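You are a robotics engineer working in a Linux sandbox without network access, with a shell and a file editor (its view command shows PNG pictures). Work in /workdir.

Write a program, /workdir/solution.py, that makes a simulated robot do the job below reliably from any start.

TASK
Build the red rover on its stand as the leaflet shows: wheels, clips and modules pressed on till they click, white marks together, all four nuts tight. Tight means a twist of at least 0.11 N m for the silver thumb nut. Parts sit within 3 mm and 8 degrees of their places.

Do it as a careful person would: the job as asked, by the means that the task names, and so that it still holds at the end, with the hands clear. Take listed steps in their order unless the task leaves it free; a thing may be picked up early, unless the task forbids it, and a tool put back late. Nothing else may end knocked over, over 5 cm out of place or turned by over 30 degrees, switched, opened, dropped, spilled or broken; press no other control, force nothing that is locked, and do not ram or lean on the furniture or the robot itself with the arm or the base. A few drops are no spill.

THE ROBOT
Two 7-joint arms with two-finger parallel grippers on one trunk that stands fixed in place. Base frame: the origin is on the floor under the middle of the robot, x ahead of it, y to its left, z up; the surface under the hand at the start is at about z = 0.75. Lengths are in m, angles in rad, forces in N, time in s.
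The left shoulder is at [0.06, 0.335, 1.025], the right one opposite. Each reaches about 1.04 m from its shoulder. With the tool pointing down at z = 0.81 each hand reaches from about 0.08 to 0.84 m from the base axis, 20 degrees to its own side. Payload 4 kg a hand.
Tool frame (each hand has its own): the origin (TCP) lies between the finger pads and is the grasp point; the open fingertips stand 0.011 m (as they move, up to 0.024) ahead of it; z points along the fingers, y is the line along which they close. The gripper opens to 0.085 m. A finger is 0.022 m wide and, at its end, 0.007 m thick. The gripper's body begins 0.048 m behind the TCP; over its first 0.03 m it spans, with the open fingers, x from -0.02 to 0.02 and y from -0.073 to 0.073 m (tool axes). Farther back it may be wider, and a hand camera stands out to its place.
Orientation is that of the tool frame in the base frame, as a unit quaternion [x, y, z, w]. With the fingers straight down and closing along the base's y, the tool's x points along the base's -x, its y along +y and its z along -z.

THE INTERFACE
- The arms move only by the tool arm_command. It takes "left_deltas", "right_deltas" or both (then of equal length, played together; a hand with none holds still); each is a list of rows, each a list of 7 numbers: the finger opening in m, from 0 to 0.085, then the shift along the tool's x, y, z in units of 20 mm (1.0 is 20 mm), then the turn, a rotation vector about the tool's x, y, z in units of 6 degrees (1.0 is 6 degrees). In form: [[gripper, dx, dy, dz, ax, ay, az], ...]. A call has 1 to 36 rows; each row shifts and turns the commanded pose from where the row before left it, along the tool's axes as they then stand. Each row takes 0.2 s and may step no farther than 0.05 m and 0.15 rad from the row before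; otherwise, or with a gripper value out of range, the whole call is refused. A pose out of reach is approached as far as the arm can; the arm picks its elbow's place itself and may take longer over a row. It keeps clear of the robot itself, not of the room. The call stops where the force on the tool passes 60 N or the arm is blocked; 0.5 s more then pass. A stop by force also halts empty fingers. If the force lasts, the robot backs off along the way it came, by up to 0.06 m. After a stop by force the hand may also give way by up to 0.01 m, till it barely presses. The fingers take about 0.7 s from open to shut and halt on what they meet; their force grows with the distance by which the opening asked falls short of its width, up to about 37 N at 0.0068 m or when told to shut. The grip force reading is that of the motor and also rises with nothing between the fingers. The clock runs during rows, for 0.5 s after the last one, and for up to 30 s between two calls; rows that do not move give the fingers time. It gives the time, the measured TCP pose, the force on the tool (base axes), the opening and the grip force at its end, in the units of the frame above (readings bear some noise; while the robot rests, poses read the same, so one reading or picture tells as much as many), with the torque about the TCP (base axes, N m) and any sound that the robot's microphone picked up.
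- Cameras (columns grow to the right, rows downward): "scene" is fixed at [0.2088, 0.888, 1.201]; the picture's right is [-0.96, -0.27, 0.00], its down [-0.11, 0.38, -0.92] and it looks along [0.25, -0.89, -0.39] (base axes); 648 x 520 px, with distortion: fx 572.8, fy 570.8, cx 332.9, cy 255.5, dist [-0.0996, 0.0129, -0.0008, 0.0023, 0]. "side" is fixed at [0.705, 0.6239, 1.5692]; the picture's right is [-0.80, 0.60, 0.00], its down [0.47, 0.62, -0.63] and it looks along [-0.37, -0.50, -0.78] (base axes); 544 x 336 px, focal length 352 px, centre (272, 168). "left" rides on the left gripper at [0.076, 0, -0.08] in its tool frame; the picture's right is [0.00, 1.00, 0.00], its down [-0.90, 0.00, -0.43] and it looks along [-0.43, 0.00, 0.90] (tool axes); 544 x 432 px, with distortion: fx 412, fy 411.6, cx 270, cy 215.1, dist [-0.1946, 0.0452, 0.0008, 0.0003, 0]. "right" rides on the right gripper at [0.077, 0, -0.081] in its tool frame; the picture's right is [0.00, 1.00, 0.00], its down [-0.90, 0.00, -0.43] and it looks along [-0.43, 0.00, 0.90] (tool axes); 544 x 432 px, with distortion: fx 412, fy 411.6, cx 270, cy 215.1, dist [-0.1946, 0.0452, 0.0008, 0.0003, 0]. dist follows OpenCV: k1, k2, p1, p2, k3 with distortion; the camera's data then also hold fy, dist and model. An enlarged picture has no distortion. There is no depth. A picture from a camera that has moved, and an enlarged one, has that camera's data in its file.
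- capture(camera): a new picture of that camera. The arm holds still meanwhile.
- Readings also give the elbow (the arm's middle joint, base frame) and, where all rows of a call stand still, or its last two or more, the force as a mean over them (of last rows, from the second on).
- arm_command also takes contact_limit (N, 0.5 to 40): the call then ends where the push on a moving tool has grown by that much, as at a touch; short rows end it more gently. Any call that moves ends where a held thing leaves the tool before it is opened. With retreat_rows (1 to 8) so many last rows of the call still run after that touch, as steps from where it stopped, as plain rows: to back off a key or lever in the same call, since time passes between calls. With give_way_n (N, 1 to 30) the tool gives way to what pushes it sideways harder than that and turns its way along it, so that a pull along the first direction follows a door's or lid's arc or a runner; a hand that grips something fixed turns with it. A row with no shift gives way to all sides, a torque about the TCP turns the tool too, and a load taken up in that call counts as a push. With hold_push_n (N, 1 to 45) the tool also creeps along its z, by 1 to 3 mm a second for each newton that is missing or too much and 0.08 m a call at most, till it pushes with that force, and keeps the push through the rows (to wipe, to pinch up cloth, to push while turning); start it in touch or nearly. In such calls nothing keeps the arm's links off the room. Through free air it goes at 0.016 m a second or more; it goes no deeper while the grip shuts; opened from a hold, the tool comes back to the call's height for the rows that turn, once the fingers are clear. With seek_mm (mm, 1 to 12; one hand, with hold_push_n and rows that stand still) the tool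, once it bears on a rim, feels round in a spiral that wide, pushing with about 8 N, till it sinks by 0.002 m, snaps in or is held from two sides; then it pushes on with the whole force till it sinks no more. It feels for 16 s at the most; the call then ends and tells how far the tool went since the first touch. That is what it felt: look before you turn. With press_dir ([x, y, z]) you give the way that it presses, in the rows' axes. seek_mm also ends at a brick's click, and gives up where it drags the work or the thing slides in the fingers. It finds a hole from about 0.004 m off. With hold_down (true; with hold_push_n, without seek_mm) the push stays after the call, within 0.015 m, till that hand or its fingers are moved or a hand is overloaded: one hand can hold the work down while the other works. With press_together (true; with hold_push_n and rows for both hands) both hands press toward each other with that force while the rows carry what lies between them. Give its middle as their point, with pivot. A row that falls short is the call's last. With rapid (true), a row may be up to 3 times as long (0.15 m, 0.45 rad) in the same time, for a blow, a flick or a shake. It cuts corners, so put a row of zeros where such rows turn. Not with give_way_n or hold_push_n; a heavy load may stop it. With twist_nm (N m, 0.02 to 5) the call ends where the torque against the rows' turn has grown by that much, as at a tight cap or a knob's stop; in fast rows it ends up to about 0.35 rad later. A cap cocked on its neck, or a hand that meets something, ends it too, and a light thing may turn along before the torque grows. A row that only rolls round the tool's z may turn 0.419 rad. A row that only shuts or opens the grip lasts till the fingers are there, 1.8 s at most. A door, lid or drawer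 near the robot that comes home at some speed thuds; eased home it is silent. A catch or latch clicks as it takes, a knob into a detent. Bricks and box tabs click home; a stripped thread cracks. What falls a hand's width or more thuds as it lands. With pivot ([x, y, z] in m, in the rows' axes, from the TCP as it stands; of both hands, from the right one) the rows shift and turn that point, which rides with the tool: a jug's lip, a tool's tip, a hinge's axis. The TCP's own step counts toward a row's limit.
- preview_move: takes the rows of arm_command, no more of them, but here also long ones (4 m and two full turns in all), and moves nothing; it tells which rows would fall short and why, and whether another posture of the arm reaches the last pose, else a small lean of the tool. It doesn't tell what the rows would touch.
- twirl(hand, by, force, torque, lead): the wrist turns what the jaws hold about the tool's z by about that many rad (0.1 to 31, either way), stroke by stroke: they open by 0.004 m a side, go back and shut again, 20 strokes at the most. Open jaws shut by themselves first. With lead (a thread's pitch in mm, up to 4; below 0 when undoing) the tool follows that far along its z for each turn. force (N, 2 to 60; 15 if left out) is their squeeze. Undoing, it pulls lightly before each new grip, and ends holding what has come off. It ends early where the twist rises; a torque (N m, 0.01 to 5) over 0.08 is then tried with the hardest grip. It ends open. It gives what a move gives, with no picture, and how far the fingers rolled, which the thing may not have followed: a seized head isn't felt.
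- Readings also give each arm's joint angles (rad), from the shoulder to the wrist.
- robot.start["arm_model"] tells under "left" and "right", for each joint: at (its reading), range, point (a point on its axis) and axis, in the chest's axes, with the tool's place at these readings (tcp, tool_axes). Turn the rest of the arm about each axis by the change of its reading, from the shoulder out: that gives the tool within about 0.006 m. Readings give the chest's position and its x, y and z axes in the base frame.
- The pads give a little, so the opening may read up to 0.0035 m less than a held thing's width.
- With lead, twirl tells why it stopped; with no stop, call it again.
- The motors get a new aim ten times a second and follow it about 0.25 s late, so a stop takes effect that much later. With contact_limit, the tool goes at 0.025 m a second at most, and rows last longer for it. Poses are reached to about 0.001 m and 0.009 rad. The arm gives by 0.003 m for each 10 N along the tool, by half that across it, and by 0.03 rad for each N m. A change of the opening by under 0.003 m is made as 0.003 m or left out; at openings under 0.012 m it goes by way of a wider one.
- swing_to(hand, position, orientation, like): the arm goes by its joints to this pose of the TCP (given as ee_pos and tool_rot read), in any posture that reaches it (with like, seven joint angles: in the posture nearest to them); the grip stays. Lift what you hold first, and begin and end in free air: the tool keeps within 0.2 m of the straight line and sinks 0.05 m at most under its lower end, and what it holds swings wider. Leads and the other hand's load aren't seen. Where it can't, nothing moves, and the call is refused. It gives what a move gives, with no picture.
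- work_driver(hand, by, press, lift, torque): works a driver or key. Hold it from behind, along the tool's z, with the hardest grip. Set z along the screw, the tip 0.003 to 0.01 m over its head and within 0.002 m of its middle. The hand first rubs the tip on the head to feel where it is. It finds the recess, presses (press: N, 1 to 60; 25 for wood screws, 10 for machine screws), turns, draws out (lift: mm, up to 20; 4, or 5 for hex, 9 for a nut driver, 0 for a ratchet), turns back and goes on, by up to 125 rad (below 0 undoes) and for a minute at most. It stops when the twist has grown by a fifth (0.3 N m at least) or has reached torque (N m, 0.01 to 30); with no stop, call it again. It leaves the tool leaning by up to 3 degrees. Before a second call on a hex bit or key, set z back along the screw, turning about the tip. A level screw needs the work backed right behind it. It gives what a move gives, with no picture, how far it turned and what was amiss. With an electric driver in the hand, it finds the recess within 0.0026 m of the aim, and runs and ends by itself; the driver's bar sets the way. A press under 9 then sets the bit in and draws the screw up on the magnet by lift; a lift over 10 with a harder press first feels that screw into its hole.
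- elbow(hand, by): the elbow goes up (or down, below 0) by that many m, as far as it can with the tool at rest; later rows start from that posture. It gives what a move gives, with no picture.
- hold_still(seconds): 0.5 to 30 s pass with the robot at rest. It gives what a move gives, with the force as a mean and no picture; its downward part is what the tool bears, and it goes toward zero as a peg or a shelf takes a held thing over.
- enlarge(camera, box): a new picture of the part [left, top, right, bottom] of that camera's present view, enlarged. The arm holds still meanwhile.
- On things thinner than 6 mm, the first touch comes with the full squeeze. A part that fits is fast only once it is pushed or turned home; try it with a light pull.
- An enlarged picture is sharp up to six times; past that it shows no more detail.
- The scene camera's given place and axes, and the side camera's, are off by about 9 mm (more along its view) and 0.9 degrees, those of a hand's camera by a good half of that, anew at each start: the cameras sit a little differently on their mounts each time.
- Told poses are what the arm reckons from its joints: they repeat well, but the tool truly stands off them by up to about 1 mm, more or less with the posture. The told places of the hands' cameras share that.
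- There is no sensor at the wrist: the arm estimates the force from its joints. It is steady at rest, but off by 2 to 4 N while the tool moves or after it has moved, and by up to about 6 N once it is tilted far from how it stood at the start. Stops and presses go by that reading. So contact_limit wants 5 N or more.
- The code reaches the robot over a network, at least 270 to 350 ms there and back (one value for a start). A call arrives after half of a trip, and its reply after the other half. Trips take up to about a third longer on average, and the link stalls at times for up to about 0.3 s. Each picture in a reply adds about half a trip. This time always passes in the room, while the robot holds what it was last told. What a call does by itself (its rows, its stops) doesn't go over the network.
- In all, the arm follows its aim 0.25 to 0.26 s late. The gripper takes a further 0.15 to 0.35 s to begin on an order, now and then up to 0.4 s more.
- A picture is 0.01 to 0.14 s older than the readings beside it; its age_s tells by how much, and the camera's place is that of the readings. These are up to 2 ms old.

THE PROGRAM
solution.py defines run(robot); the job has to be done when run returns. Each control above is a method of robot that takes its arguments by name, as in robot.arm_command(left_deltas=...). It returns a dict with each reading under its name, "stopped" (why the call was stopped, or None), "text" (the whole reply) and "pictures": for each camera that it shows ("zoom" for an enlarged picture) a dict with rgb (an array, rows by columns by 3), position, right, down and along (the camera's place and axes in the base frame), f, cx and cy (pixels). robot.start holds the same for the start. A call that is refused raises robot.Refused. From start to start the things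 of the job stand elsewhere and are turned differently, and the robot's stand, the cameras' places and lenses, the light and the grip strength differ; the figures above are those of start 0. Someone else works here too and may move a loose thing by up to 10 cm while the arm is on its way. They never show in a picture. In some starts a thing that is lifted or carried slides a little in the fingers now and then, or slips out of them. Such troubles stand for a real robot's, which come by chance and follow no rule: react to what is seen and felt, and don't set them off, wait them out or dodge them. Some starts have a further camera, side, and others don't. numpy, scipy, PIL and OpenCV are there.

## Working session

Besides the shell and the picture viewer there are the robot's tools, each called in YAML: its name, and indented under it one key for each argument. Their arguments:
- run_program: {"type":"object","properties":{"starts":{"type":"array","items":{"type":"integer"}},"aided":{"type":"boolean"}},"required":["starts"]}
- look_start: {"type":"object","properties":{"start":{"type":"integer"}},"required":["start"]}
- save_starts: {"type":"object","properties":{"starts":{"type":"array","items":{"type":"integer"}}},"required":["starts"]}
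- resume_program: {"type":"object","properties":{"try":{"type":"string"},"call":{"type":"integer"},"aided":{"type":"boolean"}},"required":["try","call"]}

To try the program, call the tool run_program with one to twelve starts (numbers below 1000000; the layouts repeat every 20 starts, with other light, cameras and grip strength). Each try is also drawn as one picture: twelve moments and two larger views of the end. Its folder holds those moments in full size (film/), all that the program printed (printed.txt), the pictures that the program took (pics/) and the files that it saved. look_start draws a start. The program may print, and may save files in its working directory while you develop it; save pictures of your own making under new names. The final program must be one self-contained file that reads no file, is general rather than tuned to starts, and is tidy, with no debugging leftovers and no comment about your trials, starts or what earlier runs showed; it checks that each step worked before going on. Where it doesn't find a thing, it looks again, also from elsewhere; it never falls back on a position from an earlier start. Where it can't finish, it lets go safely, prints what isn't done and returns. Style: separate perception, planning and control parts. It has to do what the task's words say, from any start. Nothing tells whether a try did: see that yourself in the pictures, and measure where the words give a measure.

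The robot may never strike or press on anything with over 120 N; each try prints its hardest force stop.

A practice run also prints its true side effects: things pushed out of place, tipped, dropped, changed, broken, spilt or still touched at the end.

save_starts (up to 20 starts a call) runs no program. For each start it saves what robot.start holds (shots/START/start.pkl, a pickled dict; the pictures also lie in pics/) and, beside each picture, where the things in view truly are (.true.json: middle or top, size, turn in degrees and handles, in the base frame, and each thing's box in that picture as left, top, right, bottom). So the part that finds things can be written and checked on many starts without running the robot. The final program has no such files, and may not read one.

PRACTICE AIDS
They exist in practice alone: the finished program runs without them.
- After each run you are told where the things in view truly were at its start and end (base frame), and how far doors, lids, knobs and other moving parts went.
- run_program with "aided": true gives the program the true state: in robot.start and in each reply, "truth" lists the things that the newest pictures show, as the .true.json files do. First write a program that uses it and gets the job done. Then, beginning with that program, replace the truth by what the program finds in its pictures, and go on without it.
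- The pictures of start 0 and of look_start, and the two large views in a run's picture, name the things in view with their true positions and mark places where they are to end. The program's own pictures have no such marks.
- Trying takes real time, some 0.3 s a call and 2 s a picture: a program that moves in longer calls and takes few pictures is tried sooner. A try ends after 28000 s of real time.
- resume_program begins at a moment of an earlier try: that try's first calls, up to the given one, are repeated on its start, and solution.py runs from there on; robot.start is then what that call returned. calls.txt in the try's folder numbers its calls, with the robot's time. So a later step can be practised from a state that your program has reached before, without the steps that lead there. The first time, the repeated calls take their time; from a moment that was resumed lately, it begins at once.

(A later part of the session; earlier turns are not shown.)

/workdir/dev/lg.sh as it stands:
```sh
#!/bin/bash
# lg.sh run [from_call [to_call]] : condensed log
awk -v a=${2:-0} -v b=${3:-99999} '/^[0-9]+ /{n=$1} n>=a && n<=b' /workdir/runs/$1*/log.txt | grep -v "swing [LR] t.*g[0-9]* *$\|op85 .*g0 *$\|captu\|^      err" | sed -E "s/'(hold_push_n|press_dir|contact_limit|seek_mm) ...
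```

```bash
cd /workdir; W=200 dev/lg.sh 021_start18 | head -330
```

```text
 find deck | 0.46 [ 475.1 -502.9 779.4] up[-0.1 -0. 1. ] 3s
 find wheel | 0.75 [ 389.4 -280.4 765.5] up[ 0. -0. 1.] | 0.74 [394.5 -10.9 765.4] up[0. 0. 1.] 1s
 find battery | 0.62 [464.8 84.8 765.6] up[-0. -0. 1.] 2s
 find motor | 0.62 [ 544.7 -292.2 774.2] up[-0. 0. 1.] | 0.57 [612.8 111.1 768.5] up[0. 0. 1.] 5s
 find controller | 0.52 [ 464.3 -330.2 763.6] up[ 0. -0. 1.] 4s
 find line sensor | 0.54 [353.3 110.7 763.5] up[0. 0. 1.] 8s
 find sonar | 0.46 [ 294.5 -336.9 758.1] up[ 1. -0. 0.] 13s
 find beacon | 0.61 [ 531.9 -234. 764.5] up[ 1. 0. -0.] 6s
 find clip | 0.41 [360.4 65.7 760.6] up[ 1. -0. 0.] | 0.31 [604.7 -51.3 765. ] up[0.1 0.1 1. ] 8s
 find spacer | 0.73 [474.2 309.5 769.1] up[-0. 0. 1.] | 0.71 [528. 257.8 775.5] up[-0. 0. 1.] | 0.68 [539. 135.6 775.5] up[0. 0. 1.] | 0.67 [431.6 263.9 775.6] up[0. 0. 1.] 9s
 find nut | 0.54 [359. 249.8 761.6] up[ 0. -0. 1.] | 0.53 [489.7 196.7 761.6] up[ 0. -0. 1.] | 0.53 [577.3 234.5 761.6] up[ 0. -0. 1.] | 0.50 [666.7 199.9 756.6] up[0. 0. 1.] 18s
=== motor seat [-33.5 46. 11.2] R cost 6.1 w65 open[77. 73.] 45^>45v from [612.9 111.1 758.5] to [ 493.2 -176.3 791.2] (3s)
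 sight motor 0.60 [-0.4 -0.1 0.6 1.4 7.4 1.8]
71 R x1 op77 d[0. 0. 0.] t282 p[596.7 111.4 855.2] F[ 1.5 0.4 -2. ] w77.2 g0 
72 R x1 op77 d[-17.6 0. 17.5] t288 p[598. 111.2 829.7] F[ 0.8 0.8 -1.2] w77.2 g0 
73 R x2 op77 d[-35.6 -0.1 34.2] t297 p[596.7 111.5 780.6] F[ 1.7 1. -1.7] w77.2 g0 {contact_limit: 8.0} 
74 R x1 op0 d[0. 0. 0.] t303 p[596.6 111.4 780.6] F[ 2.3 1.2 -1.7] w64.8 g48 
75 R x4 op0 d[ 98.7 0.5 -99.3] t307 p[595.5 111.1 921.1] F[ 1.9 0.7 -1.8] w64.8 g49 
78 R x2 op0 d[50.9 0.4 50.1] t316 p[ 493.1 -197.7 849. ] F[-0.9 -1.7 0.3] w64.8 g49 
 held motor 0.60 tool axes [-0. -0.1 0.1 4.3 -8.5 -4.1]
 seat [-0.2 2.1 0.2 0.7 -0.4 0.7]
81 R x2 op0 d[19.4 -0.1 22.2] t320 p[ 493. -196.2 820. ] F[-2. -0.7 1.1] w64.8 g49 
 held motor 0.55 tool axes [-0. 0. 0.1 1.5 -0.5 -1.1]
 seat [ 0. -0. 0.4 -0.5 0.1 0.8]
84 R x1 op0 d[-0.3 -0.2 0.1] t323 p[ 493. -195.9 820.3] F[-0.8 0.4 0.8] w64.8 g49 
85 R x1 op0 d[ 9.3 -0.2 9.7] t324 p[ 493.8 -195.7 813.8] F[-0.4 -0.1 0.3] w64.8 g49 {contact_limit: 10.0} stopped in row 1: TOUCH 
86 R x3 op0 d[0. 0. 0.] t336 p[ 492.4 -201. 807.5] F[-0.8 -0.9 1.6] w64.8 g49 {hold_push_n: 12.0, , seek_mm: 3.0} stopped in row 3: SANK the right went: [-0.0013, -0.0055, -0.0052]
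 FIT motor True missing -0.4 off [-0.7 -5.2 -0.4]
88 R x1 op73 d[0. 0. 0.] t339 p[ 492.4 -200.9 807.6] F[-1.2 -0.7 1.4] w73.5 g0 
89 R x2 op73 d[-53.8 0.5 -52.2] t340 p[ 492.8 -200.8 882.8] F[-1.2 0.2 0.6] w73.5 g0 
 inspect motor 0.55 [-0.7 0.4 0.7 9.5 -4.9 -3.8]
=== motor STAGE R cost 7.4 w22 open[34.4 30.4] 0>0 from [ 544.7 -292.2 764.2] to [ 684.9 -440.2 759.1] (4s)
 sight motor 0.68 [-0.2 0.9 -0.1 0.7 0. 2.7]
96 R x1 op34 d[0. 0. 0.] t359 p[ 545.3 -285.5 862.2] F[-0.1 0. 0.8] w34.8 g0 
97 R x1 op34 d[ 0.6 -0.7 25.6] t360 p[ 544.1 -285.1 836.1] F[0.2 0.3 0.2] w34.8 g0 
98 R x2 op34 d[ 0.2 0.3 49.5] t362 p[ 544.5 -284.6 787.1] F[-0.5 0.7 0.4] w34.8 g0 {contact_limit: 8.0} 
99 R x1 op0 d[0. 0. 0.] t364 p[ 544.4 -284.9 787.2] F[-0.4 0.7 0.6] w22.5 g49 
100 R x2 op0 d[ 0. 0.2 -75. ] t365 p[ 544.5 -284.5 862.2] F[ 0. -0.2 0. ] w22.5 g49 
102 R x2 op0 d[ 0.3 0.3 40.1] t373 p[ 690.7 -443.8 822.1] F[ 0.8 -0.3 0.7] w22.5 g49 
 held motor 0.66 tool axes [-0.3 0. -0.3 3.5 6.3 -3.3]
105 R x1 op0 d[ 0.1 -0.3 20.3] t376 p[ 690.9 -443.4 802.1] F[ 1.3 0.6 -0.7] w22.5 g49 
106 R x1 op0 d[ 0.2 0. 20.3] t378 p[ 691.2 -443.7 782.3] F[ 1.2 -0.4 0.8] w22.5 g49 {contact_limit: 8.0} 
107 R x1 op30 d[0. 0. 0.] t379 p[ 690.7 -443.8 781.6] F[ 0.5 -0.3 0.7] w31.2 g0 
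108 R x2 op30 d[ -0.8 0.1 -75. ] t381 p[ 690.9 -443.6 857.1] F[ 0.5 -0.5 -0.9] w31.2 g0 
=== motor seat [-33.5 -46. 11.2] R cost 4.1 w65 open[77. 73.] 60^>30v from [ 685. -440.1 759.1] to [493.1 -84.3 791.2] (0s)
 sight motor 0.60 [ 0.3 -0.2 0. -4.3 -1.3 -7.9]
115 R x1 op77 d[0. 0. 0.] t396 p[ 675.4 -456.4 853.2] F[-1.1 -0.2 -0.7] w77.2 g0 
116 R x1 op77 d[-20.8 0.6 12.4] t398 p[ 675.7 -455.5 829.4] F[-0.8 -0.5 0.6] w77.2 g0 
117 R x2 op77 d[-43.9 0.7 24.8] t400 p[ 676.1 -456.4 778.8] F[ 0.1 -0.7 0. ] w77.2 g0 {contact_limit: 8.0} 
118 R x1 op0 d[0. 0. 0.] t403 p[ 676.6 -456.7 779.2] F[ 0.4 -0.6 -0.6] w64.8 g48 
119 R x4 op0 d[121.3 0.7 -69.9] t405 p[ 676.4 -456.7 918. ] F[-1.3 -1. 0.1] w64.8 g49 
122 R x2 op0 d[33.2 -0. 57.7] t414 p[493.4 -63.7 852.5] F[ 0.3 1.5 -0.3] w64.8 g48 
 held motor 0.58 tool axes [ 0.3 -0.1 0.2 4. -0.1 3.7]
 seat [-0.5 -0.1 0.3 0.1 1. 0.1]
125 R x2 op0 d[14.7 -0.5 25.2] t418 p[493.1 -64.7 823.5] F[ 0.8 1. -1.4] w64.8 g48 
 held motor 0.52 tool axes [ 0.1 0. 0.1 2.2 3.8 -0.4]
 seat [-0.1 0. -0.1 0.2 0.3 -0.4]
128 R x1 op0 d[ 0.5 -0.6 0.2] t421 p[492.3 -64. 823.4] F[ 0.9 0.2 -0.8] w64.8 g49 
129 R x1 op0 d[ 6.6 0.1 12.3] t422 p[492.6 -64.2 810.4] F[-0.2 -0.2 3.1] w64.8 g48 {contact_limit: 10.0} 
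 FIT motor True missing 0.0 off [0.1 0.2 0. ]
130 R x1 op73 d[0. 0. 0.] t424 p[492.6 -64.2 809. ] F[1.1 1.6 0. ] w73.5 g0 
131 R x2 op73 d[-37.8 -0.4 -64.8] t425 p[492.3 -64.3 884.4] F[ 0.9 0. -1.4] w73.5 g0 
 inspect motor 0.56 [-0.6 0.1 0.2 -6.7 -5.3 4.1]
=== clip seat [-36. -46. 0.] R cost 2.9 w12 open[24. 20.] 8^>15^ from [602.6 -50.9 751.2] to [495.6 -84.3 780. ] (1s)
 sight clip 0.38 [ -0.1 -0.7 0. 12.3 -7.1 -113.7]
138 R x1 op24 d[0. 0. 0.] t437 p[600. -54.5 875.4] F[-0.1 0.2 0.7] w23.5 g0 
139 R x1 op24 d[-4.3 2.9 24.5] t438 p[599.1 -55.9 851.1] F[-0.3 0.5 0.7] w23.5 g0 
140 R x2 op24 d[-6.8 3.7 50.1] t441 p[599.1 -56.7 799.5] F[-0.2 -1.3 0.7] w23.5 g0 {contact_limit: 8.0} 
141 R x1 op0 d[0. 0. 0.] t442 p[598.9 -56.5 800. ] F[ 0. -1.1 0.8] w12.0 g49 
142 R x3 op0 d[ 13.3 -7.9 -98.8] t445 p[598.6 -56. 898. ] F[-0.7 0.1 -0.2] w12.0 g49 
145 R x1 op0 d[-4. 0.3 15.3] t454 p[495.5 -73.7 884. ] F[ 0.9 -0.3 0.1] w12.0 g49 
 held clip 0.61 tool axes [ -7.5 0.1 -0.8 3.4 -227.6 -0.7]
 seat [-0.6 -0.1 0.1 -0.4 0.7 -0.8]
148 R x3 op0 d[-15.3 0.1 27. ] t458 p[495.3 -70.2 853.7] F[0.9 0.4 0.5] w12.0 g49 
 held clip 0.67 tool axes [ 0. 0. -0. 1.8 0.4 -2. ]
 seat [-0.2 -0. -0. -1.1 1.2 -0.1]
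151 R x1 op0 d[-13. -0.4 24.2] t462 p[495.3 -69.6 848.4] F[0.5 1.4 0.6] w12.0 g49 {contact_limit: 10.0} stopped in row 1: TOUCH 
152 R x3 op0 d[0. 0. 0.] t480 p[494.9 -68.5 845.7] F[0.5 0.3 8.3] w12.0 g48 {hold_push_n: 12.0, , seek_mm: 3.0} the right went: [-0.0003, 0.0007, -0.0027]
154 R x1 op0 d[-9.3 0.1 17.3] t482 p[495. -68.4 846. ] F[0.8 0.5 0.4] w12.0 g49 {contact_limit: 10.0} stopped in row 1: TOUCH 
155 R x3 op0 d[0. 0. 0.] t495 p[499.4 -69.2 830.4] F[0.2 0.5 0.9] w12.0 g49 {hold_push_n: 12.0, , seek_mm: 3.0} stopped in row 3: SANK the right went: [0.004, -0.0008, -0.0152]
157 R x1 op0 d[-2. 0. 3.7] t497 p[499.4 -68.9 830.4] F[-1.4 0.1 6.9] w12.0 g48 {contact_limit: 10.0} 
158 R x3 op0 d[0. 0. 0.] t514 p[494.8 -69.9 827.4] F[-1.3 -5.8 9.3] w12.0 g49 {hold_push_n: 12.0, , seek_mm: 3.0} the right went: [-0.0043, -0.0011, -0.0033]
160 R x6 op0 d[0. 0. 0.] t517 p[495.1 -69.5 827.2] F[-4.1 -2.5 22.3] w12.0 g50 {hold_push_n: 22.0, } 
161 R x6 op0 d[0. 0. 0.] t519 p[495.4 -69.2 827.1] F[-7. -4. 33.6] w12.0 g49 {hold_push_n: 34.0, } 
162 R x6 op0 d[0. 0. 0.] t521 p[495.5 -68.9 827. ] F[-9.6 -5.4 44.5] w12.0 g49 {hold_push_n: 45.0, } 
 FIT clip False missing -0.0 off [ 0.1 1.3 -0. ]
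164 R x1 op0 d[ 13.1 -0.3 -23. ] t524 p[495.3 -68.8 853.2] F[ 0.6 1.3 -1.1] w12.0 g48 
 held clip 0.63 tool axes [ 0.1 -0.1 -0. -1.6 -3.2 -3.5]
 seat [ 1.2 -0.2 -0.2 -1.2 -0.5 -1.5]
167 R x1 op0 d[ 1.6 -0.6 1. ] t527 p[496.3 -69.8 853.4] F[ 0.9 1.6 -1.3] w12.0 g49 
168 R x1 op0 d[-12.8 0. 24.2] t529 p[496.5 -69.8 827.7] F[0.2 1.6 2.5] w12.0 g49 {contact_limit: 10.0} 
169 R x6 op0 d[0. 0. 0.] t531 p[496.4 -69.7 827.4] F[-4.3 0. 22.6] w12.0 g49 {hold_push_n: 22.0, } 
170 R x6 op0 d[0. 0. 0.] t533 p[496.5 -69.5 827.3] F[-6.7 -1.3 33.6] w12.0 g49 {hold_push_n: 34.0, } 
171 R x6 op0 d[0. 0. 0.] t535 p[496.4 -69.7 826.9] F[-9.3 -2.3 44.5] w12.0 g49 {hold_push_n: 45.0, } 
 FIT clip False missing 0.3 off [-0.1 0.4 0.3]
173 R x1 op0 d[ 12.6 0. -22.8] t537 p[496.4 -69.7 853.2] F[ 0.3 0.9 -1.4] w12.0 g50 
 held clip 0.63 tool axes [ 0. 0. -0.1 0.4 0.2 -0.5]
 seat [ 0. -0.1 0. -1.1 1.1 -1. ]
176 R x1 op0 d[0.7 0. 0.3] t540 p[496.2 -70.3 853.5] F[ 0.4 0.6 -1. ] w12.0 g49 
177 R x1 op0 d[-13.1 -0.4 24.3] t542 p[496.2 -69.4 827.3] F[0.4 0. 4.7] w12.0 g49 {contact_limit: 10.0} 
178 R x6 op0 d[0. 0. 0.] t544 p[496.4 -69.1 827.1] F[-4.8 -2. 22.5] w12.0 g49 {hold_push_n: 22.0, } 
179 R x6 op0 d[0. 0. 0.] t546 p[496.4 -69. 827. ] F[-6.8 -1.7 33.4] w12.0 g49 {hold_push_n: 34.0, } 
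180 R x6 op0 d[0. 0. 0.] t549 p[496.4 -69.2 826.9] F[-7.9 -3.3 45.5] w12.0 g49 {hold_push_n: 45.0, } 
 FIT clip False missing 0.4 off [-0.2 1.1 0.4]
182 R x1 op0 d[ 12.8 -0.2 -22.6] t551 p[496.1 -68.6 852.5] F[ 1.5 0. -1.2] w12.0 g50 
184 R x3 op0 d[ 42.7 -0.4 -75.8] t554 p[497. -68.8 941. ] F[ 0.7 0. -0.9] w12.0 g49 
186 R x3 op0 d[-36.6 8. 93.6] t562 p[594.2 -55.8 838.6] F[ 0.3 -0.9 -0.7] w12.0 g49 
 held clip 0.62 tool axes [-0.1 0. -0.2 0.7 3.6 -0.3]
189 R x1 op0 d[-5.9 1.9 18.1] t566 p[595.7 -56.6 820.1] F[ 0.6 -0.1 0. ] w12.0 g49 
190 R x1 op0 d[-7.7 1.1 19.3] t567 p[594.4 -57. 799.2] F[ 0.7 -0.7 0.8] w12.0 g49 {contact_limit: 8.0} 
191 R x1 op24 d[0. 0. 0.] t569 p[594.5 -56.1 798.8] F[ 0.3 0. -0.3] w24.0 g0 
192 R x2 op24 d[ 25.9 -5.8 -70.1] t570 p[594.4 -56.1 874.7] F[-0.2 0.1 0.1] w24.0 g0 
## Trying again: the clip would not go in.
=== clip seat [-36. -46. 0.] L cost 3.0 w12 open[24. 20.] 9v>15v from [601.5 -52.2 750.6] to [495.6 -84.3 780. ] (0s)
194 swing_to left REFUSED it found no way there; nothing moved
 sight clip 0.72 [ 0.5 1.3 1.1 -73.3 17.8 -7.7]
=== clip seat [-36. -46. 0.] L cost 2.9 w12 open[24. 20.] 6>15v from [602. -50.9 751.7] to [495.6 -84.3 780. ] (0s)
 sight clip 0.76 [ -0.4 -0.1 0.1 -16.1 34. -8.1]
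202 L x1 op24 d[0. 0. 0.] t594 p[600.3 -52. 876.3] F[-1.1 -0.7 -0.6] w24.0 g0 
203 L x1 op24 d[ 1.3 0.4 24.5] t595 p[601.3 -51.3 852.4] F[-1.3 -1. -0.7] w24.0 g0 
204 L x2 op24 d[ 3.1 0.3 50.5] t598 p[601.1 -51. 800.6] F[-0.2 -0.9 0.6] w24.0 g0 {contact_limit: 8.0} 
205 L x1 op0 d[0. 0. 0.] t600 p[601.1 -51.1 801.2] F[-0.2 -0.9 0.9] w12.0 g49 
206 L x3 op0 d[ -6.2 -0.4 -99.8] t601 p[601.3 -50.8 901.7] F[-1.8 -1.6 -1.2] w12.0 g49 
208 L x1 op0 d[ 4.4 0.1 16.2] t616 p[496.2 -73. 884.4] F[-1.6 -2. -0.8] w12.0 g49 
 held clip 0.57 tool axes [ 0. -0. -0. -1. 8.3 -0.9]
 seat [ 0.7 0.1 -0.1 1. -1.7 -3.2]
211 L x2 op0 d[ 7.4 0.9 28.9] t619 p[497.3 -74.4 854.3] F[-0.6 -2.3 -0.3] w12.0 g49 
 held clip 0.60 tool axes [ 0. 0. -0.1 -0.1 0.4 -0.9]
 seat [ 0.3 -0.4 0.6 0.4 -0.5 -1. ]
214 L x1 op0 d[ 0.8 -0. -0.1] t622 p[497.7 -73.3 854.8] F[-0.1 -1.6 -0.7] w12.0 g49 
215 L x1 op0 d[ 6.8 -0.6 26.4] t624 p[497. -73.7 829.5] F[-2.6 -1.6 5.2] w12.0 g49 {contact_limit: 10.0} 
216 L x6 op0 d[0. 0. 0.] t626 p[497.6 -73.6 829.5] F[-6.3 2.6 22.6] w12.0 g49 {hold_push_n: 22.0, } 
217 L x6 op0 d[0. 0. 0.] t628 p[498.2 -73.7 828.3] F[-8.7 6.3 34.7] w12.0 g49 {hold_push_n: 34.0, } heard: snap
 FIT clip True missing -0.2 off [ 1. 0.1 -0.2]
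219 L x1 op20 d[0. 0. 0.] t631 p[498.1 -73.6 828.3] F[-1.8 -2.5 0.6] w20.0 g0 
220 L x2 op20 d[-20.4 0.6 -72.2] t632 p[498.2 -73.8 903.8] F[-1.1 -3.2 0. ] w20.0 g0 
 inspect clip 0.73 [ 1.1 -0.1 0.2 0.9 2.4 -14.6]
=== clip seat [-36. 46. 0.] L cost 6.7 w26 open[37.6 33.6] 45v>45^ from [358.3 51.8 760.6] to [ 495.7 -176.3 780. ] (0s)
 sight clip 0.68 [-2. 0.5 0. -0.1 -0.3 8. ]
227 L x1 op38 d[0. 0. 0.] t646 p[365.2 92.5 856.1] F[-0.1 -2.7 -0.8] w37.2 g0 
228 L x1 op38 d[17.9 -2.7 17.6] t647 p[361.9 93.1 830.9] F[ 0.2 -3.3 -0.2] w37.2 g0 
229 L x2 op38 d[35.3 0.6 35.3] t650 p[362. 93.1 780.5] F[ 1.5 -1.9 0.3] w37.2 g0 {contact_limit: 8.0} 
230 L x1 op0 d[0. 0. 0.] t651 p[362.9 92.8 780.8] F[ 0.8 -1.5 0.3] w25.5 g49 
231 L x3 op0 d[-70.4 -0. -71. ] t653 p[363. 93.6 881.9] F[-0.3 -1.2 0.4] w25.5 g49 
234 L x1 op0 d[-2.3 0.2 2.2] t663 p[ 476.1 -176.3 877.5] F[-0.6 1. 0.4] w25.5 g49 
 held clip 0.62 tool axes [-0. -0.2 0. -1.9 1.2 2.8]
 seat [ 0.6 -0.1 0. -0.1 0.1 -1.7]
237 L x2 op0 d[-20.6 0.4 21.8] t666 p[ 477.1 -177.1 847.9] F[-1.6 -1.1 -1.1] w25.5 g49 
 held clip 0.61 tool axes [-0. -0. 0.1 -0.2 -0.6 2.3]
 seat [-0.1 0.3 0.2 -0.5 -0. -1.3]
240 L x1 op0 d[-19.5 -0.4 19.3] t670 p[ 477.4 -176.6 827.3] F[-0.9 0.2 -0.8] w25.5 g50 {contact_limit: 10.0} stopped in row 1: TOUCH 
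241 L x3 op0 d[0. 0. 0.] t688 p[ 477.1 -174.1 823. ] F[-2.7 -0.3 7.9] w25.5 g49 {hold_push_n: 12.0, , seek_mm: 3.0} the left went: [-0.0004, 0.0031, -0.0007]
243 L x6 op0 d[0. 0. 0.] t691 p[ 477.1 -174.9 822.3] F[-7.1 5.4 21.7] w25.5 g49 {hold_push_n: 22.0, } 
244 L x6 op0 d[0. 0. 0.] t693 p[ 476.9 -175.5 820.7] F[-11.6 9.2 35.2] w25.5 g49 {hold_push_n: 34.0, } heard: snap
 FIT clip True missing -0.9 off [-0.1 0.6 -0.9]
246 L x1 op34 d[0. 0. 0.] t696 p[ 476.9 -175.5 820.7] F[-1.1 0.9 -0.2] w33.5 g0 
247 L x2 op34 d[ 55.8 3.1 -50. ] t697 p[ 476.6 -175.2 895.3] F[ 1. 0.1 -1. ] w33.5 g0 
 inspect clip 0.70 [ 0.9 -0.2 0.2 1.8 5. -1.1]
=== wheel seat [-55. -66. 11.2] L cost 1.7 w56 open[68.2 64.2] 45^>45v from [394.5 -10.9 754.4] to [514.6 -64.3 791.2] (1s)
 sight wheel 0.76 [ 0.6 -0.1 0.3 -0.3 0.2 -21.7]
255 L x1 op68 d[0. 0. 0.] t720 p[402. -4.1 855.8] F[-1.6 -2.3 -0.9] w68.5 g0 
256 L x1 op68 d[-17.5 -0.6 16.8] t721 p[402.4 -4.6 832. ] F[-1.3 -1.5 1.3] w68.5 g0 
257 L x2 op68 d[-35.9 0.1 35.5] t724 p[403. -3.2 781.6] F[-0.7 -3.3 0.9] w68.5 g0 {contact_limit: 8.0} 
258 L x1 op0 d[0. 0. 0.] t726 p[402.8 -2.9 781.7] F[-1.1 -3. 2.7] w56.0 g48 
259 L x2 op0 d[ 53.4 -0. -52.6] t727 p[402.8 -3.5 856.5] F[-0.7 -3.2 -0.6] w56.0 g49 
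261 L x1 op0 d[17.5 0.1 17.4] t741 p[515.6 -23.5 831.9] F[ 0.1 -2.4 -1.3] w56.0 g49 
 holder z [ 0. 2.6 -9.7] x [10. -0. -0.] gap 71
262 R x1 op0 d[0. 0. 0.] t743 p[ 300. -549.8 1100.3] F[0.3 0.7 0.6] w0.0 g38 
264 R x2 op0 d[ 0.3 15.2 57.9] t749 p[ 512. -136.7 818.7] F[-0.9 -0.4 0.7] w0.0 g38 
265 R x1 op0 d[-0.4 4.7 18. ] t751 p[ 511.2 -136.8 804.6] F[ 0.6 -0.3 2.6] w0.0 g38 {contact_limit: 10.0} stopped in row 1: TOUCH 
266 R x8 op0 d[0. 0. 0.] t753 p[ 511.5 -136.2 804.1] F[-12.1 -13.5 36.8] w0.0 g38 {hold_push_n: 40.0, , 'hold_down': 1.0} 
 held wheel 0.65 tool axes [ 0.2 0. 0. -3.2 7.1 -0.3]
 seat [ 0. -0.1 0.2 0. 0.1 0. ]
269 L x2 op0 d[21. 1. 21.4] t757 p[515.8 -23.9 801.8] F[ 0.1 -3.4 0.3] w56.0 g48 
 held wheel 0.65 tool axes [ 0.1 0. 0. -2.3 3.6 0.6]
 seat [ 0. -0. 0. 0. 0. -0.]
272 L x1 op0 d[-10.6 -0. 10.2] t760 p[515.8 -35.9 802.5] F[0.3 0.8 0.1] w56.0 g48 {contact_limit: 10.0} 
273 L x6 op0 d[0. 0. 0.] t762 p[516.4 -36.8 802.5] F[-6.2 23. 7. ] w56.0 g49 {hold_push_n: 22.0, } 
274 L x6 op0 d[0. 0. 0.] t764 p[516.9 -38.2 803.2] F[-9.3 33.6 9.1] w56.0 g48 {hold_push_n: 34.0, } heard: snap
 FIT wheel True missing -0.2 off [ 1.2 -0.2 1.1]
277 R x2 op0 d[ -0.2 -18.6 -72.7] t769 p[ 511.6 -135.9 878.3] F[-1.4 -0.5 1.2] w0.0 g38 
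279 L x1 op64 d[0. 0. 0.] t774 p[516.9 -38.1 803.4] F[ 1. -3.8 -0.9] w64.5 g0 
280 L x2 op64 d[-51.9 -0.7 -54.1] t775 p[516.6 -37.6 877.8] F[ 0.1 -2.2 -0.4] w64.5 g0 
 inspect wheel 0.59 [ 1.6 0.1 0.1 -20.8 -1. -3.8]
=== beacon STAGE R cost 5.2 w20 open[32. 28.] 15^>15^ from [ 534.6 -217.4 764.5] to [404.4 196.5 764.6] (1s)
 sight beacon 0.57 [ 0.5 0.5 0. 0.2 -0. 7.3]
289 R x1 op32 d[0. 0. 0.] t794 p[ 531.5 -236.6 860.8] F[ 0.1 -0.3 0.1] w32.0 g0 
290 R x1 op32 d[-5.2 0.5 24.5] t795 p[ 532.4 -234.3 835.8] F[-1.3 0. -0.6] w32.0 g0 
291 R x2 op32 d[-14. -0.1 48. ] t798 p[ 532.3 -235.9 786.1] F[0. 0.1 0.6] w32.0 g0 {contact_limit: 8.0} 
292 R x1 op0 d[0. 0. 0.] t800 p[ 531.8 -236.1 786.5] F[0. 0.5 1.1] w19.5 g49 
293 R x3 op0 d[ 26. 0.1 -96.6] t802 p[ 532.1 -235.7 885.5] F[-0.2 -0.2 -1.2] w19.5 g49 
295 R x2 op0 d[-15.6 -0.3 57.9] t806 p[403.9 176.8 826.1] F[-0.5 -0.3 0.4] w19.5 g48 
 held beacon 0.70 tool axes [-0.3 0.1 -0.1 1.1 27.6 -4.7]
298 R x1 op0 d[-4. 0.4 18.7] t809 p[405. 178.1 807.1] F[ 0.2 -0.4 -0.5] w19.5 g49 
299 R x1 op0 d[-5. -0.8 19.9] t811 p[403.6 177.2 786.3] F[-0.2 0.6 0.7] w19.5 g49 {contact_limit: 8.0} 
300 R x1 op28 d[0. 0. 0.] t813 p[403.9 177.2 786.4] F[ 0.5 -0.1 0.5] w28.5 g0 
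301 R x2 op28 d[ 17.5 0.3 -72.9] t814 p[404.6 177.2 861.4] F[-0.4 -0.2 -0.3] w28.5 g0 
=== wheel seat [-55. 66. 11.2] R cost 1.7 w56 open[68.2 64.2] 45v>45^ from [ 389.4 -280.4 754.5] to [ 514.7 -196.3 791.1] (0s)
 sight wheel 0.78 [ 1.5 0.3 0.1 0.1 0.1 29.4]
308 R x1 op68 d[0. 0. 0.] t827 p[ 398.8 -284.7 857.3] F[-1.6 0.7 1.1] w68.0 g0 
309 R x1 op68 d[19. -0.8 18. ] t828 p[ 399.4 -283.7 830.9] F[-2.1 0.8 0.2] w68.0 g0 
310 R x2 op68 d[35.7 0.3 34.8] t831 p[ 399.3 -284.5 781.6] F[-2.3 0.2 2. ] w68.0 g0 {contact_limit: 8.0} 
311 R x1 op0 d[0. 0. 0.] t833 p[ 399.5 -284.9 781.9] F[-2.7 -0.1 1.4] w55.5 g48 
312 R x2 op0 d[-53. -0.4 -53. ] t835 p[ 399.4 -284.8 856.7] F[-1.4 -0.9 0.2] w55.5 g48 
314 R x1 op0 d[-18. 0.1 18.8] t845 p[ 515.5 -237. 830.5] F[-1.8 0.4 1.1] w55.5 g48 
 holder z [ 0. -2.6 -9.7] x [10. -0. 0.] gap 60
315 L x1 op0 d[0. 0. 0.] t848 p[ 300.4 550.1 1100.2] F[-0.3 -1.4 -0.6] w0.0 g40 
317 L x2 op0 d[ 0.5 -15.7 57.9] t854 p[ 512.4 -124.1 819.3] F[-1.1 -1.7 0.6] w0.0 g39 
318 L x1 op0 d[-0.2 -4.9 18.1] t855 p[ 512.4 -124.1 805.1] F[-2.2 0.3 7.1] w0.0 g39 {contact_limit: 10.0} 
319 L x8 op0 d[0. 0. 0.] t858 p[ 512.9 -125.3 804.9] F[-12.3 16.3 36.7] w0.0 g40 {hold_push_n: 40.0, , 'hold_down': 1.0} 
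 held wheel 0.65 tool axes [-0.2 0.1 -0.1 -3. -0.5 2.7]
 seat [ 1.2 0.3 0.1 -0. 0.4 -1.3]
322 R x2 op0 d[-22.2 1.7 21.2] t861 p[ 515.6 -237.6 801.1] F[-1.3 -0.2 1.4] w55.5 g49 
 held wheel 0.60 tool axes [-0. 0.1 0. -0.5 -0.7 0.2]
 seat [-0.1 -0.3 0.1 -0. 0.4 -1.7]
325 R x1 op0 d[10.6 0.2 11.1] t865 p[ 515.6 -230.7 801.3] F[-1.4 -0.1 1.6] w55.5 g48 {contact_limit: 10.0} stopped in row 1: TOUCH 
326 R x3 op0 d[0. 0. 0.] t883 p[ 515.1 -224.7 807.4] F[ 8.6 -7.8 0.6] w55.5 g48 {hold_push_n: 12.0, , seek_mm: 3.0} the right went: [-0.0016, 0.0, 0.0057] / heard: pop
328 R x6 op0 d[0. 0. 0.] t886 p[ 516.9 -221.5 811.1] F[ -2.2 -20.5 7.3] w55.5 g49 {hold_push_n: 22.0, } heard: snap
 FIT wheel True missing -1.5 off [ 0. 1.5 10.5]
331 L x2 op0 d[ 0.4 19.5 -72.4] t890 p[ 513.2 -125.1 880. ] F[-0.5 -2.6 -0.8] w0.0 g39 
333 R x1 op64 d[0. 0. 0.] t896 p[ 516.9 -221.6 811.5] F[-0.7 -0.4 1.4] w64.5 g0 
334 R x2 op64 d[ 51. -3.4 -54.9] t897 p[ 517. -221.4 887.2] F[-1.7 -0.5 -0.1] w64.5 g0 
 inspect wheel 0.17 [ 0.7 -0.4 0. 7.8 0.6 5.6]
 inspect wheel 0.13 [-0.6 -0.5 -0.2 -1.2 -0.1 1.5]
## The wheel is fast, but the pictures do not show it well.
=== battery seat [22. 0. 0.] R cost 0.6 w34 open[46. 42.] 0>0 from [464.8 84.8 754.5] to [ 437.6 -130.4 780. ] (1s)
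 sight battery 0.66 [ 1.1 -0.8 0.1 -0.3 -0.5 1.6]
347 R x1 op46 d[0. 0. 0.] t931 p[464.9 85.1 868.6] F[0.4 0.4 0. ] w46.5 g0 
348 R x1 op46 d[-0.9 -1.1 25.3] t932 p[465.6 83.2 842.6] F[-0.4 1.1 0. ] w46.5 g0 
349 R x2 op46 d[-0.3 0.6 49.3] t935 p[465.9 84.2 793.4] F[ 1.2 -0.2 0.4] w46.5 g0 {contact_limit: 8.0} 
350 R x1 op0 d[0. 0. 0.] t937 p[466. 84.1 793.9] F[ 1.3 -0.2 0.4] w34.0 g49 
351 R x2 op0 d[ 0. 0.1 -75. ] t938 p[465.6 84.1 868.7] F[ 0.5 0.6 -1.7] w34.0 g49 
353 R x1 op0 d[ 0.1 -0. 9.3] t948 p[ 437.6 -130.5 860.1] F[ 0.5 1.1 -0.7] w34.0 g49 
 held battery 0.59 tool axes [-0.4 -0. -0.2 -0.3 -6.1 -1.5]
 seat [-0. -0.3 0.1 0. -0.4 0.2]
356 R x2 op0 d[ 0. 0.3 29.5] t952 p[ 438.1 -130.3 830.2] F[ 0.2 -0.8 -0.6] w34.0 g49 
 held battery 0.52 tool axes [-0.2 -0. -0.1 0.5 -6.4 0.1]
 seat [ 0.8 -0. -0.4 -0.1 -1.2 0.6]
359 R x1 op0 d[0.7 0.1 0.4] t955 p[ 438.5 -130.8 829.7] F[ 0.4 0.3 -0.9] w34.0 g49 
360 R x1 op0 d[-0.3 -0.1 12. ] t956 p[ 438.7 -130.5 820.5] F[ 0.7 -0.7 4.3] w34.0 g48 {contact_limit: 10.0} 
 FIT battery True missing 1.8 off [0.3 0.2 1.8]
361 R x1 op42 d[0. 0. 0.] t958 p[ 438.6 -130.5 820.5] F[0.3 0. 0.4] w42.0 g0 
362 R x2 op42 d[ 1.2 -0.1 -75. ] t959 p[ 438.6 -130.9 893.4] F[ 1.1 0.5 -1.1] w42.0 g0 
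 inspect battery 0.57 [ 0.7 -0.5 -0. 3.2 -0.6 1.3]
=== line sensor seat [82. 0. 0.] R cost 2.7 w16 open[28. 21.] 0>0 from [353.3 110.7 755.3] to [ 377.6 -130.4 780.1] (0s)
 sight line sensor 0.68 [ 3. -0.7 -0.6 0.1 0.5 10.8]
369 R x1 op28 d[0. 0. 0.] t976 p[353.7 110.6 863.8] F[ 0.4 -1.1 0.5] w28.0 g0 
370 R x1 op28 d[-2.7 -0.2 26.3] t977 p[356.8 110. 837.3] F[-1.1 0. 1.3] w28.0 g0 
371 R x2 op28 d[ 0.5 -0.1 49.8] t980 p[355.6 109.6 787. ] F[0.5 1.3 1. ] w28.0 g0 {contact_limit: 8.0} 
372 R x1 op0 d[0. 0. 0.] t982 p[355.5 109.5 786.9] F[0.8 1.2 1. ] w16.0 g49 
373 R x3 op0 d[ 0. 0. -100.] t984 p[355.3 109.8 886.6] F[-0.2 0.6 -0.6] w16.0 g48 
375 R x1 op0 d[ 0. 0. 34.8] t990 p[ 377.9 -128.9 852.3] F[0.8 0. 0. ] w16.0 g49 
 holder z [-1.8 -1.8 -9.7] x [ 9.8 -0.2 -1.8] gap 31
377 L x2 op0 d[ 11.5 -11. 57.7] t995 p[ 517. -126.4 818.5] F[-1.3 -2.1 0.1] w0.0 g39 
378 L x1 op0 d[ 2.9 -3.9 17.3] t997 p[ 517.5 -125.9 806.7] F[-2. 0. 9.] w0.0 g39 {contact_limit: 10.0} 
379 L x8 op0 d[0. 0. 0.] t1000 p[ 517.3 -125.8 806.2] F[-12.5 11. 40.9] w0.0 g39 {hold_push_n: 40.0, , 'hold_down': 1.0} 
 held line sensor 0.45 tool axes [-0.4 -0. -0.5 -0.7 -2.2 0. ]
 seat [ 2.1 -0.2 -0. 0.1 -0.6 0.3]
382 R x2 op0 d[-0.8 2.6 30.8] t1003 p[ 379.8 -130.4 821.3] F[ 0.4 -0.8 0.7] w16.0 g49 
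 held line sensor 0.45 tool axes [-0.1 -0. -0.1 0.5 1.7 -0.8]
 seat [ 0. -0.3 0.4 -0.1 0.5 0.4]
385 R x1 op0 d[ 0.5 -0.1 10.9] t1007 p[ 380.3 -130.3 817.4] F[1. 0.8 0.5] w16.0 g49 {contact_limit: 10.0} stopped in row 1: TOUCH 
386 R x3 op0 d[0. 0. 0.] t1016 p[ 379.7 -132.3 814.6] F[-0.9 1.1 -0.6] w16.0 g48 {hold_push_n: 12.0, , seek_mm: 3.0} stopped in row 3: SANK the right went: [-0.0001, -0.002, -0.0027]
388 R x1 op0 d[-0. -0. 4.] t1019 p[ 379.6 -131.8 814.2] F[1.3 0.4 7.5] w16.0 g49 {contact_limit: 10.0} 
389 R x6 op0 d[0. 0. 0.] t1021 p[ 379.8 -131.9 813. ] F[-1.5 -5.1 20.7] w16.0 g49 {hold_push_n: 22.0, } heard: snap
 FIT line sensor True missing 0.9 off [-0.1 -2.1 0.9]
392 L x2 op0 d[-12.5 14.3 -72.6] t1024 p[ 517.6 -125.3 880.7] F[-0.8 -2.3 -1.2] w0.0 g40 
394 R x1 op21 d[0. 0. 0.] t1031 p[ 380. -132. 812.1] F[1.1 0.5 0.9] w21.5 g0 
395 R x2 op21 d[ 0.5 0.1 -75. ] t1032 p[ 379.5 -132.1 887.9] F[ 0.1 0.3 -0.8] w21.5 g0 
 TRAY [ 2.2 -1.2 0. 0. 0. 0.2]
 inspect line sensor 0.62 [-0.2 -0.9 0.7 5.4 -2.1 13.7]
=== spacer seat [-86. -48. 0.] L cost 1.0 w13 open[25. 21.] 1>0 from [474.3 309.3 790.1] to [547.8 -83.5 821.9] (3s)
 sight spacer 0.75 [-0. -0.5 1.5 -8.7 -2.2 -1.7]
404 L x1 op25 d[0. 0. 0.] t1055 p[474.6 309.4 868. ] F[-0.5 -1. -1.9] w25.5 g0 
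405 L x1 op25 d[ 1. -0.1 23.1] t1056 p[475. 308.2 845. ] F[ 0. -1.9 -1.7] w25.5 g0 
406 L x2 op25 d[-0.7 0. 50.1] t1059 p[474.9 309.1 794.9] F[-0.5 -0.8 0. ] w25.5 g0 {contact_limit: 8.0} 
407 L x1 op0 d[0. 0. 0.] t1061 p[474.8 309. 795.1] F[-0.5 -0.7 0.1] w12.7 g49 
408 L x1 op0 d[ 0.2 -0.1 -30. ] t1062 p[475.6 308.3 825.5] F[-2.5 -1. -1. ] w12.7 g49 
 held spacer 0.42 tool axes [ 0. -0. 0. 1.3 -6.9 0.1]
 seat [-0.5 -0.4 0.2 0.4 0.7 -0. ]
413 L x2 op0 d[-0.2 0.3 29.6] t1071 p[547.6 -83.2 884.2] F[-2.1 0.1 -0.9] w12.7 g49 
 held spacer 0.42 tool axes [ 0.1 -0. 0.1 -0.1 -1.7 0. ]
 seat [-0. 0.1 0. 0.1 0.3 0.6]
416 L x2 op0 d[-0.3 -0.1 59.8] t1076 p[548.2 -83.5 826.2] F[-2. -0.6 4. ] w12.7 g49 {contact_limit: 10.0} 
 FIT spacer True missing 0.5 off [0.4 0. 0.5]
417 L x1 op21 d[0. 0. 0.] t1078 p[548.2 -83.3 824.1] F[-0.7 0.2 -0.6] w21.5 g0 
418 L x2 op21 d[ 1.1 0.4 -75. ] t1079 p[548.3 -83.5 899.4] F[-1.7 -2.4 -1.2] w21.5 g0 
 inspect spacer 0.55 [-0.1 -0.2 0. 2.4 -0.9 -0. ]
=== spacer seat [-86. 48. 0.] L cost 1.0 w13 open[25. 21.] 15^>15^ from [530.1 256.6 754.5] to [ 547.9 -179.5 779.9] (3s)
 sight spacer 0.78 [-0.2 0.1 0.1 -0.1 -0. 4.9]
425 L x1 op25 d[0. 0. 0.] t1093 p[530.3 258.8 874.7] F[ 0. -1.8 -0.5] w25.3 g0 
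426 L x1 op25 d[-6.6 0.4 24.2] t1094 p[530.1 259. 849.5] F[-0.2 -1. -1.1] w25.3 g0 
427 L x2 op25 d[-12.8 0.3 48.2] t1097 p[528.9 258.7 799.4] F[-1.8 -1.3 0.7] w25.3 g0 {contact_limit: 8.0} 
428 L x1 op0 d[0. 0. 0.] t1098 p[529.5 258.8 799.9] F[-1.7 -1.2 0.4] w12.7 g49 
429 L x1 op0 d[ 7.8 -0. -29. ] t1099 p[529.4 258.3 829.1] F[-0.3 -0.2 -1.7] w12.7 g49 
 held spacer 0.45 tool axes [-0.4 -0. -0.2 0.3 3. 0.1]
 seat [-0.2 0.1 0.1 -0.3 0.1 0.9]
433 L x2 op0 d[-7.8 0.6 28.9] t1106 p[ 548.2 -177.2 882.9] F[-2. -1.3 -0.7] w12.7 g49 
 held spacer 0.46 tool axes [-0.1 -0. -0.1 0.6 -2.1 0.2]
 seat [-0.1 0.1 0.1 -0.1 0.2 0.1]
436 L x1 op0 d[ 0.1 -0. -0.1] t1110 p[ 548.1 -177.5 883.4] F[-1.7 -1.7 -0.8] w12.7 g48 
437 L x2 op0 d[-15. -0.4 57.2] t1113 p[ 548.1 -177. 825.8] F[-1.1 -2.2 1. ] w12.7 g49 {contact_limit: 10.0} 
 FIT spacer True missing 0.6 off [-0.2 0.5 0.6]
438 L x1 op21 d[0. 0. 0.] t1114 p[ 550. -176.3 824.9] F[ 0.9 -1.9 0.3] w21.5 g0 
439 L x2 op21 d[ 19.6 0.3 -72.4] t1116 p[ 548. -177.3 898.9] F[-1.6 -2.7 0.1] w21.5 g0 
 inspect spacer 0.52 [-1. 0.3 0.1 -2.6 -7.4 -0. ]
=== spacer seat [ 86. -48. 0.] L cost 0.8 w13 open[25. 21.] 0>0 from [541.2 134.4 754.5] to [375.8 -83.6 780.1] (3s)
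 sight spacer 0.80 [-0.5 0.3 0.1 -0. 0.1 -2.2]
446 L x1 op25 d[0. 0. 0.] t1130 p[541.8 134.4 872.3] F[-1.3 -0.9 -1.1] w24.8 g0 
447 L x1 op25 d[ 0.2 0.5 24.9] t1132 p[541.2 134.3 847.1] F[-0.7 -1.2 -2.5] w24.8 g0 
448 L x2 op25 d[-0.4 0.3 49.7] t1134 p[541.5 135.2 797.5] F[-1.2 -1.6 -0.8] w24.8 g0 {contact_limit: 8.0} 
449 L x1 op0 d[0. 0. 0.] t1136 p[541.5 135.2 797.8] F[-1.2 -1.7 -0.6] w12.0 g49 
450 L x1 op0 d[ 0. -0.1 -15. ] t1137 p[541.2 135.3 812.6] F[-0.9 -1.3 -0.4] w12.0 g49 
 holder z [-4.3 1.4 -8.9] x [0.3 9.9 1.4] gap 88
452 R x1 op0 d[0. 0. 0.] t1141 p[ 300. -549.8 1099.6] F[0.1 0.5 1. ] w0.0 g37 
454 R x2 op0 d[-9. 25.8 53. ] t1146 p[ 524. -135.2 816.4] F[-0.7 -0.6 1.5] w0.0 g37 
455 R x1 op0 d[-2.4 8. 16. ] t1148 p[ 524.4 -135.2 804.9] F[-0.4 0.4 3.3] w0.0 g37 {contact_limit: 10.0} stopped in row 1: TOUCH 
456 R x8 op0 d[0. 0. 0.] t1150 p[ 524.8 -135. 804.2] F[-8.8 -4. 39.2] w0.0 g36 {hold_push_n: 40.0, , 'hold_down': 1.0} 
 held spacer 0.40 tool axes [ 0.1 -0.1 0.1 -0.9 -11.9 0. ]
 seat [-0.1 0.3 -0.2 -0.5 -0.5 -1.7]
459 L x2 op0 d[-1. 0.3 30.5] t1155 p[378.1 -83.4 881.5] F[-1.7 -2.8 -1.1] w12.0 g49 
 held spacer 0.39 tool axes [-0. -0. -0. 0.3 -2.6 0.1]
 seat [ 0.1 -0.2 0.2 -0.4 -0.2 -0.7]
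462 L x1 op0 d[ 0.7 0.3 -0.1] t1158 p[377.9 -83.7 882. ] F[-1.8 -2. -1.4] w12.0 g48 
463 L x2 op0 d[-0.8 0.3 59.7] t1162 p[377.2 -83.5 823.4] F[-1. -2.1 1.9] w12.0 g48 {contact_limit: 10.0} 
 FIT spacer True missing 0.1 off [-0.5 -0.2 0.1]
465 R x2 op0 d[ 10.2 -33.1 -66.5] t1164 p[ 525.1 -135.7 879.3] F[-1.6 -0.2 -0.2] w0.0 g37 
467 L x1 op21 d[0. 0. 0.] t1170 p[376.2 -83.2 823.5] F[-1.7 -2. -1.4] w20.8 g0 
468 L x2 op21 d[ 1.5 -0.5 -75. ] t1171 p[377.2 -82.5 896.8] F[-2.7 -3.1 -1.1] w20.8 g0 
 inspect spacer 0.55 [-0.5 0.1 -0.1 -0.8 -3.8 0. ]
```

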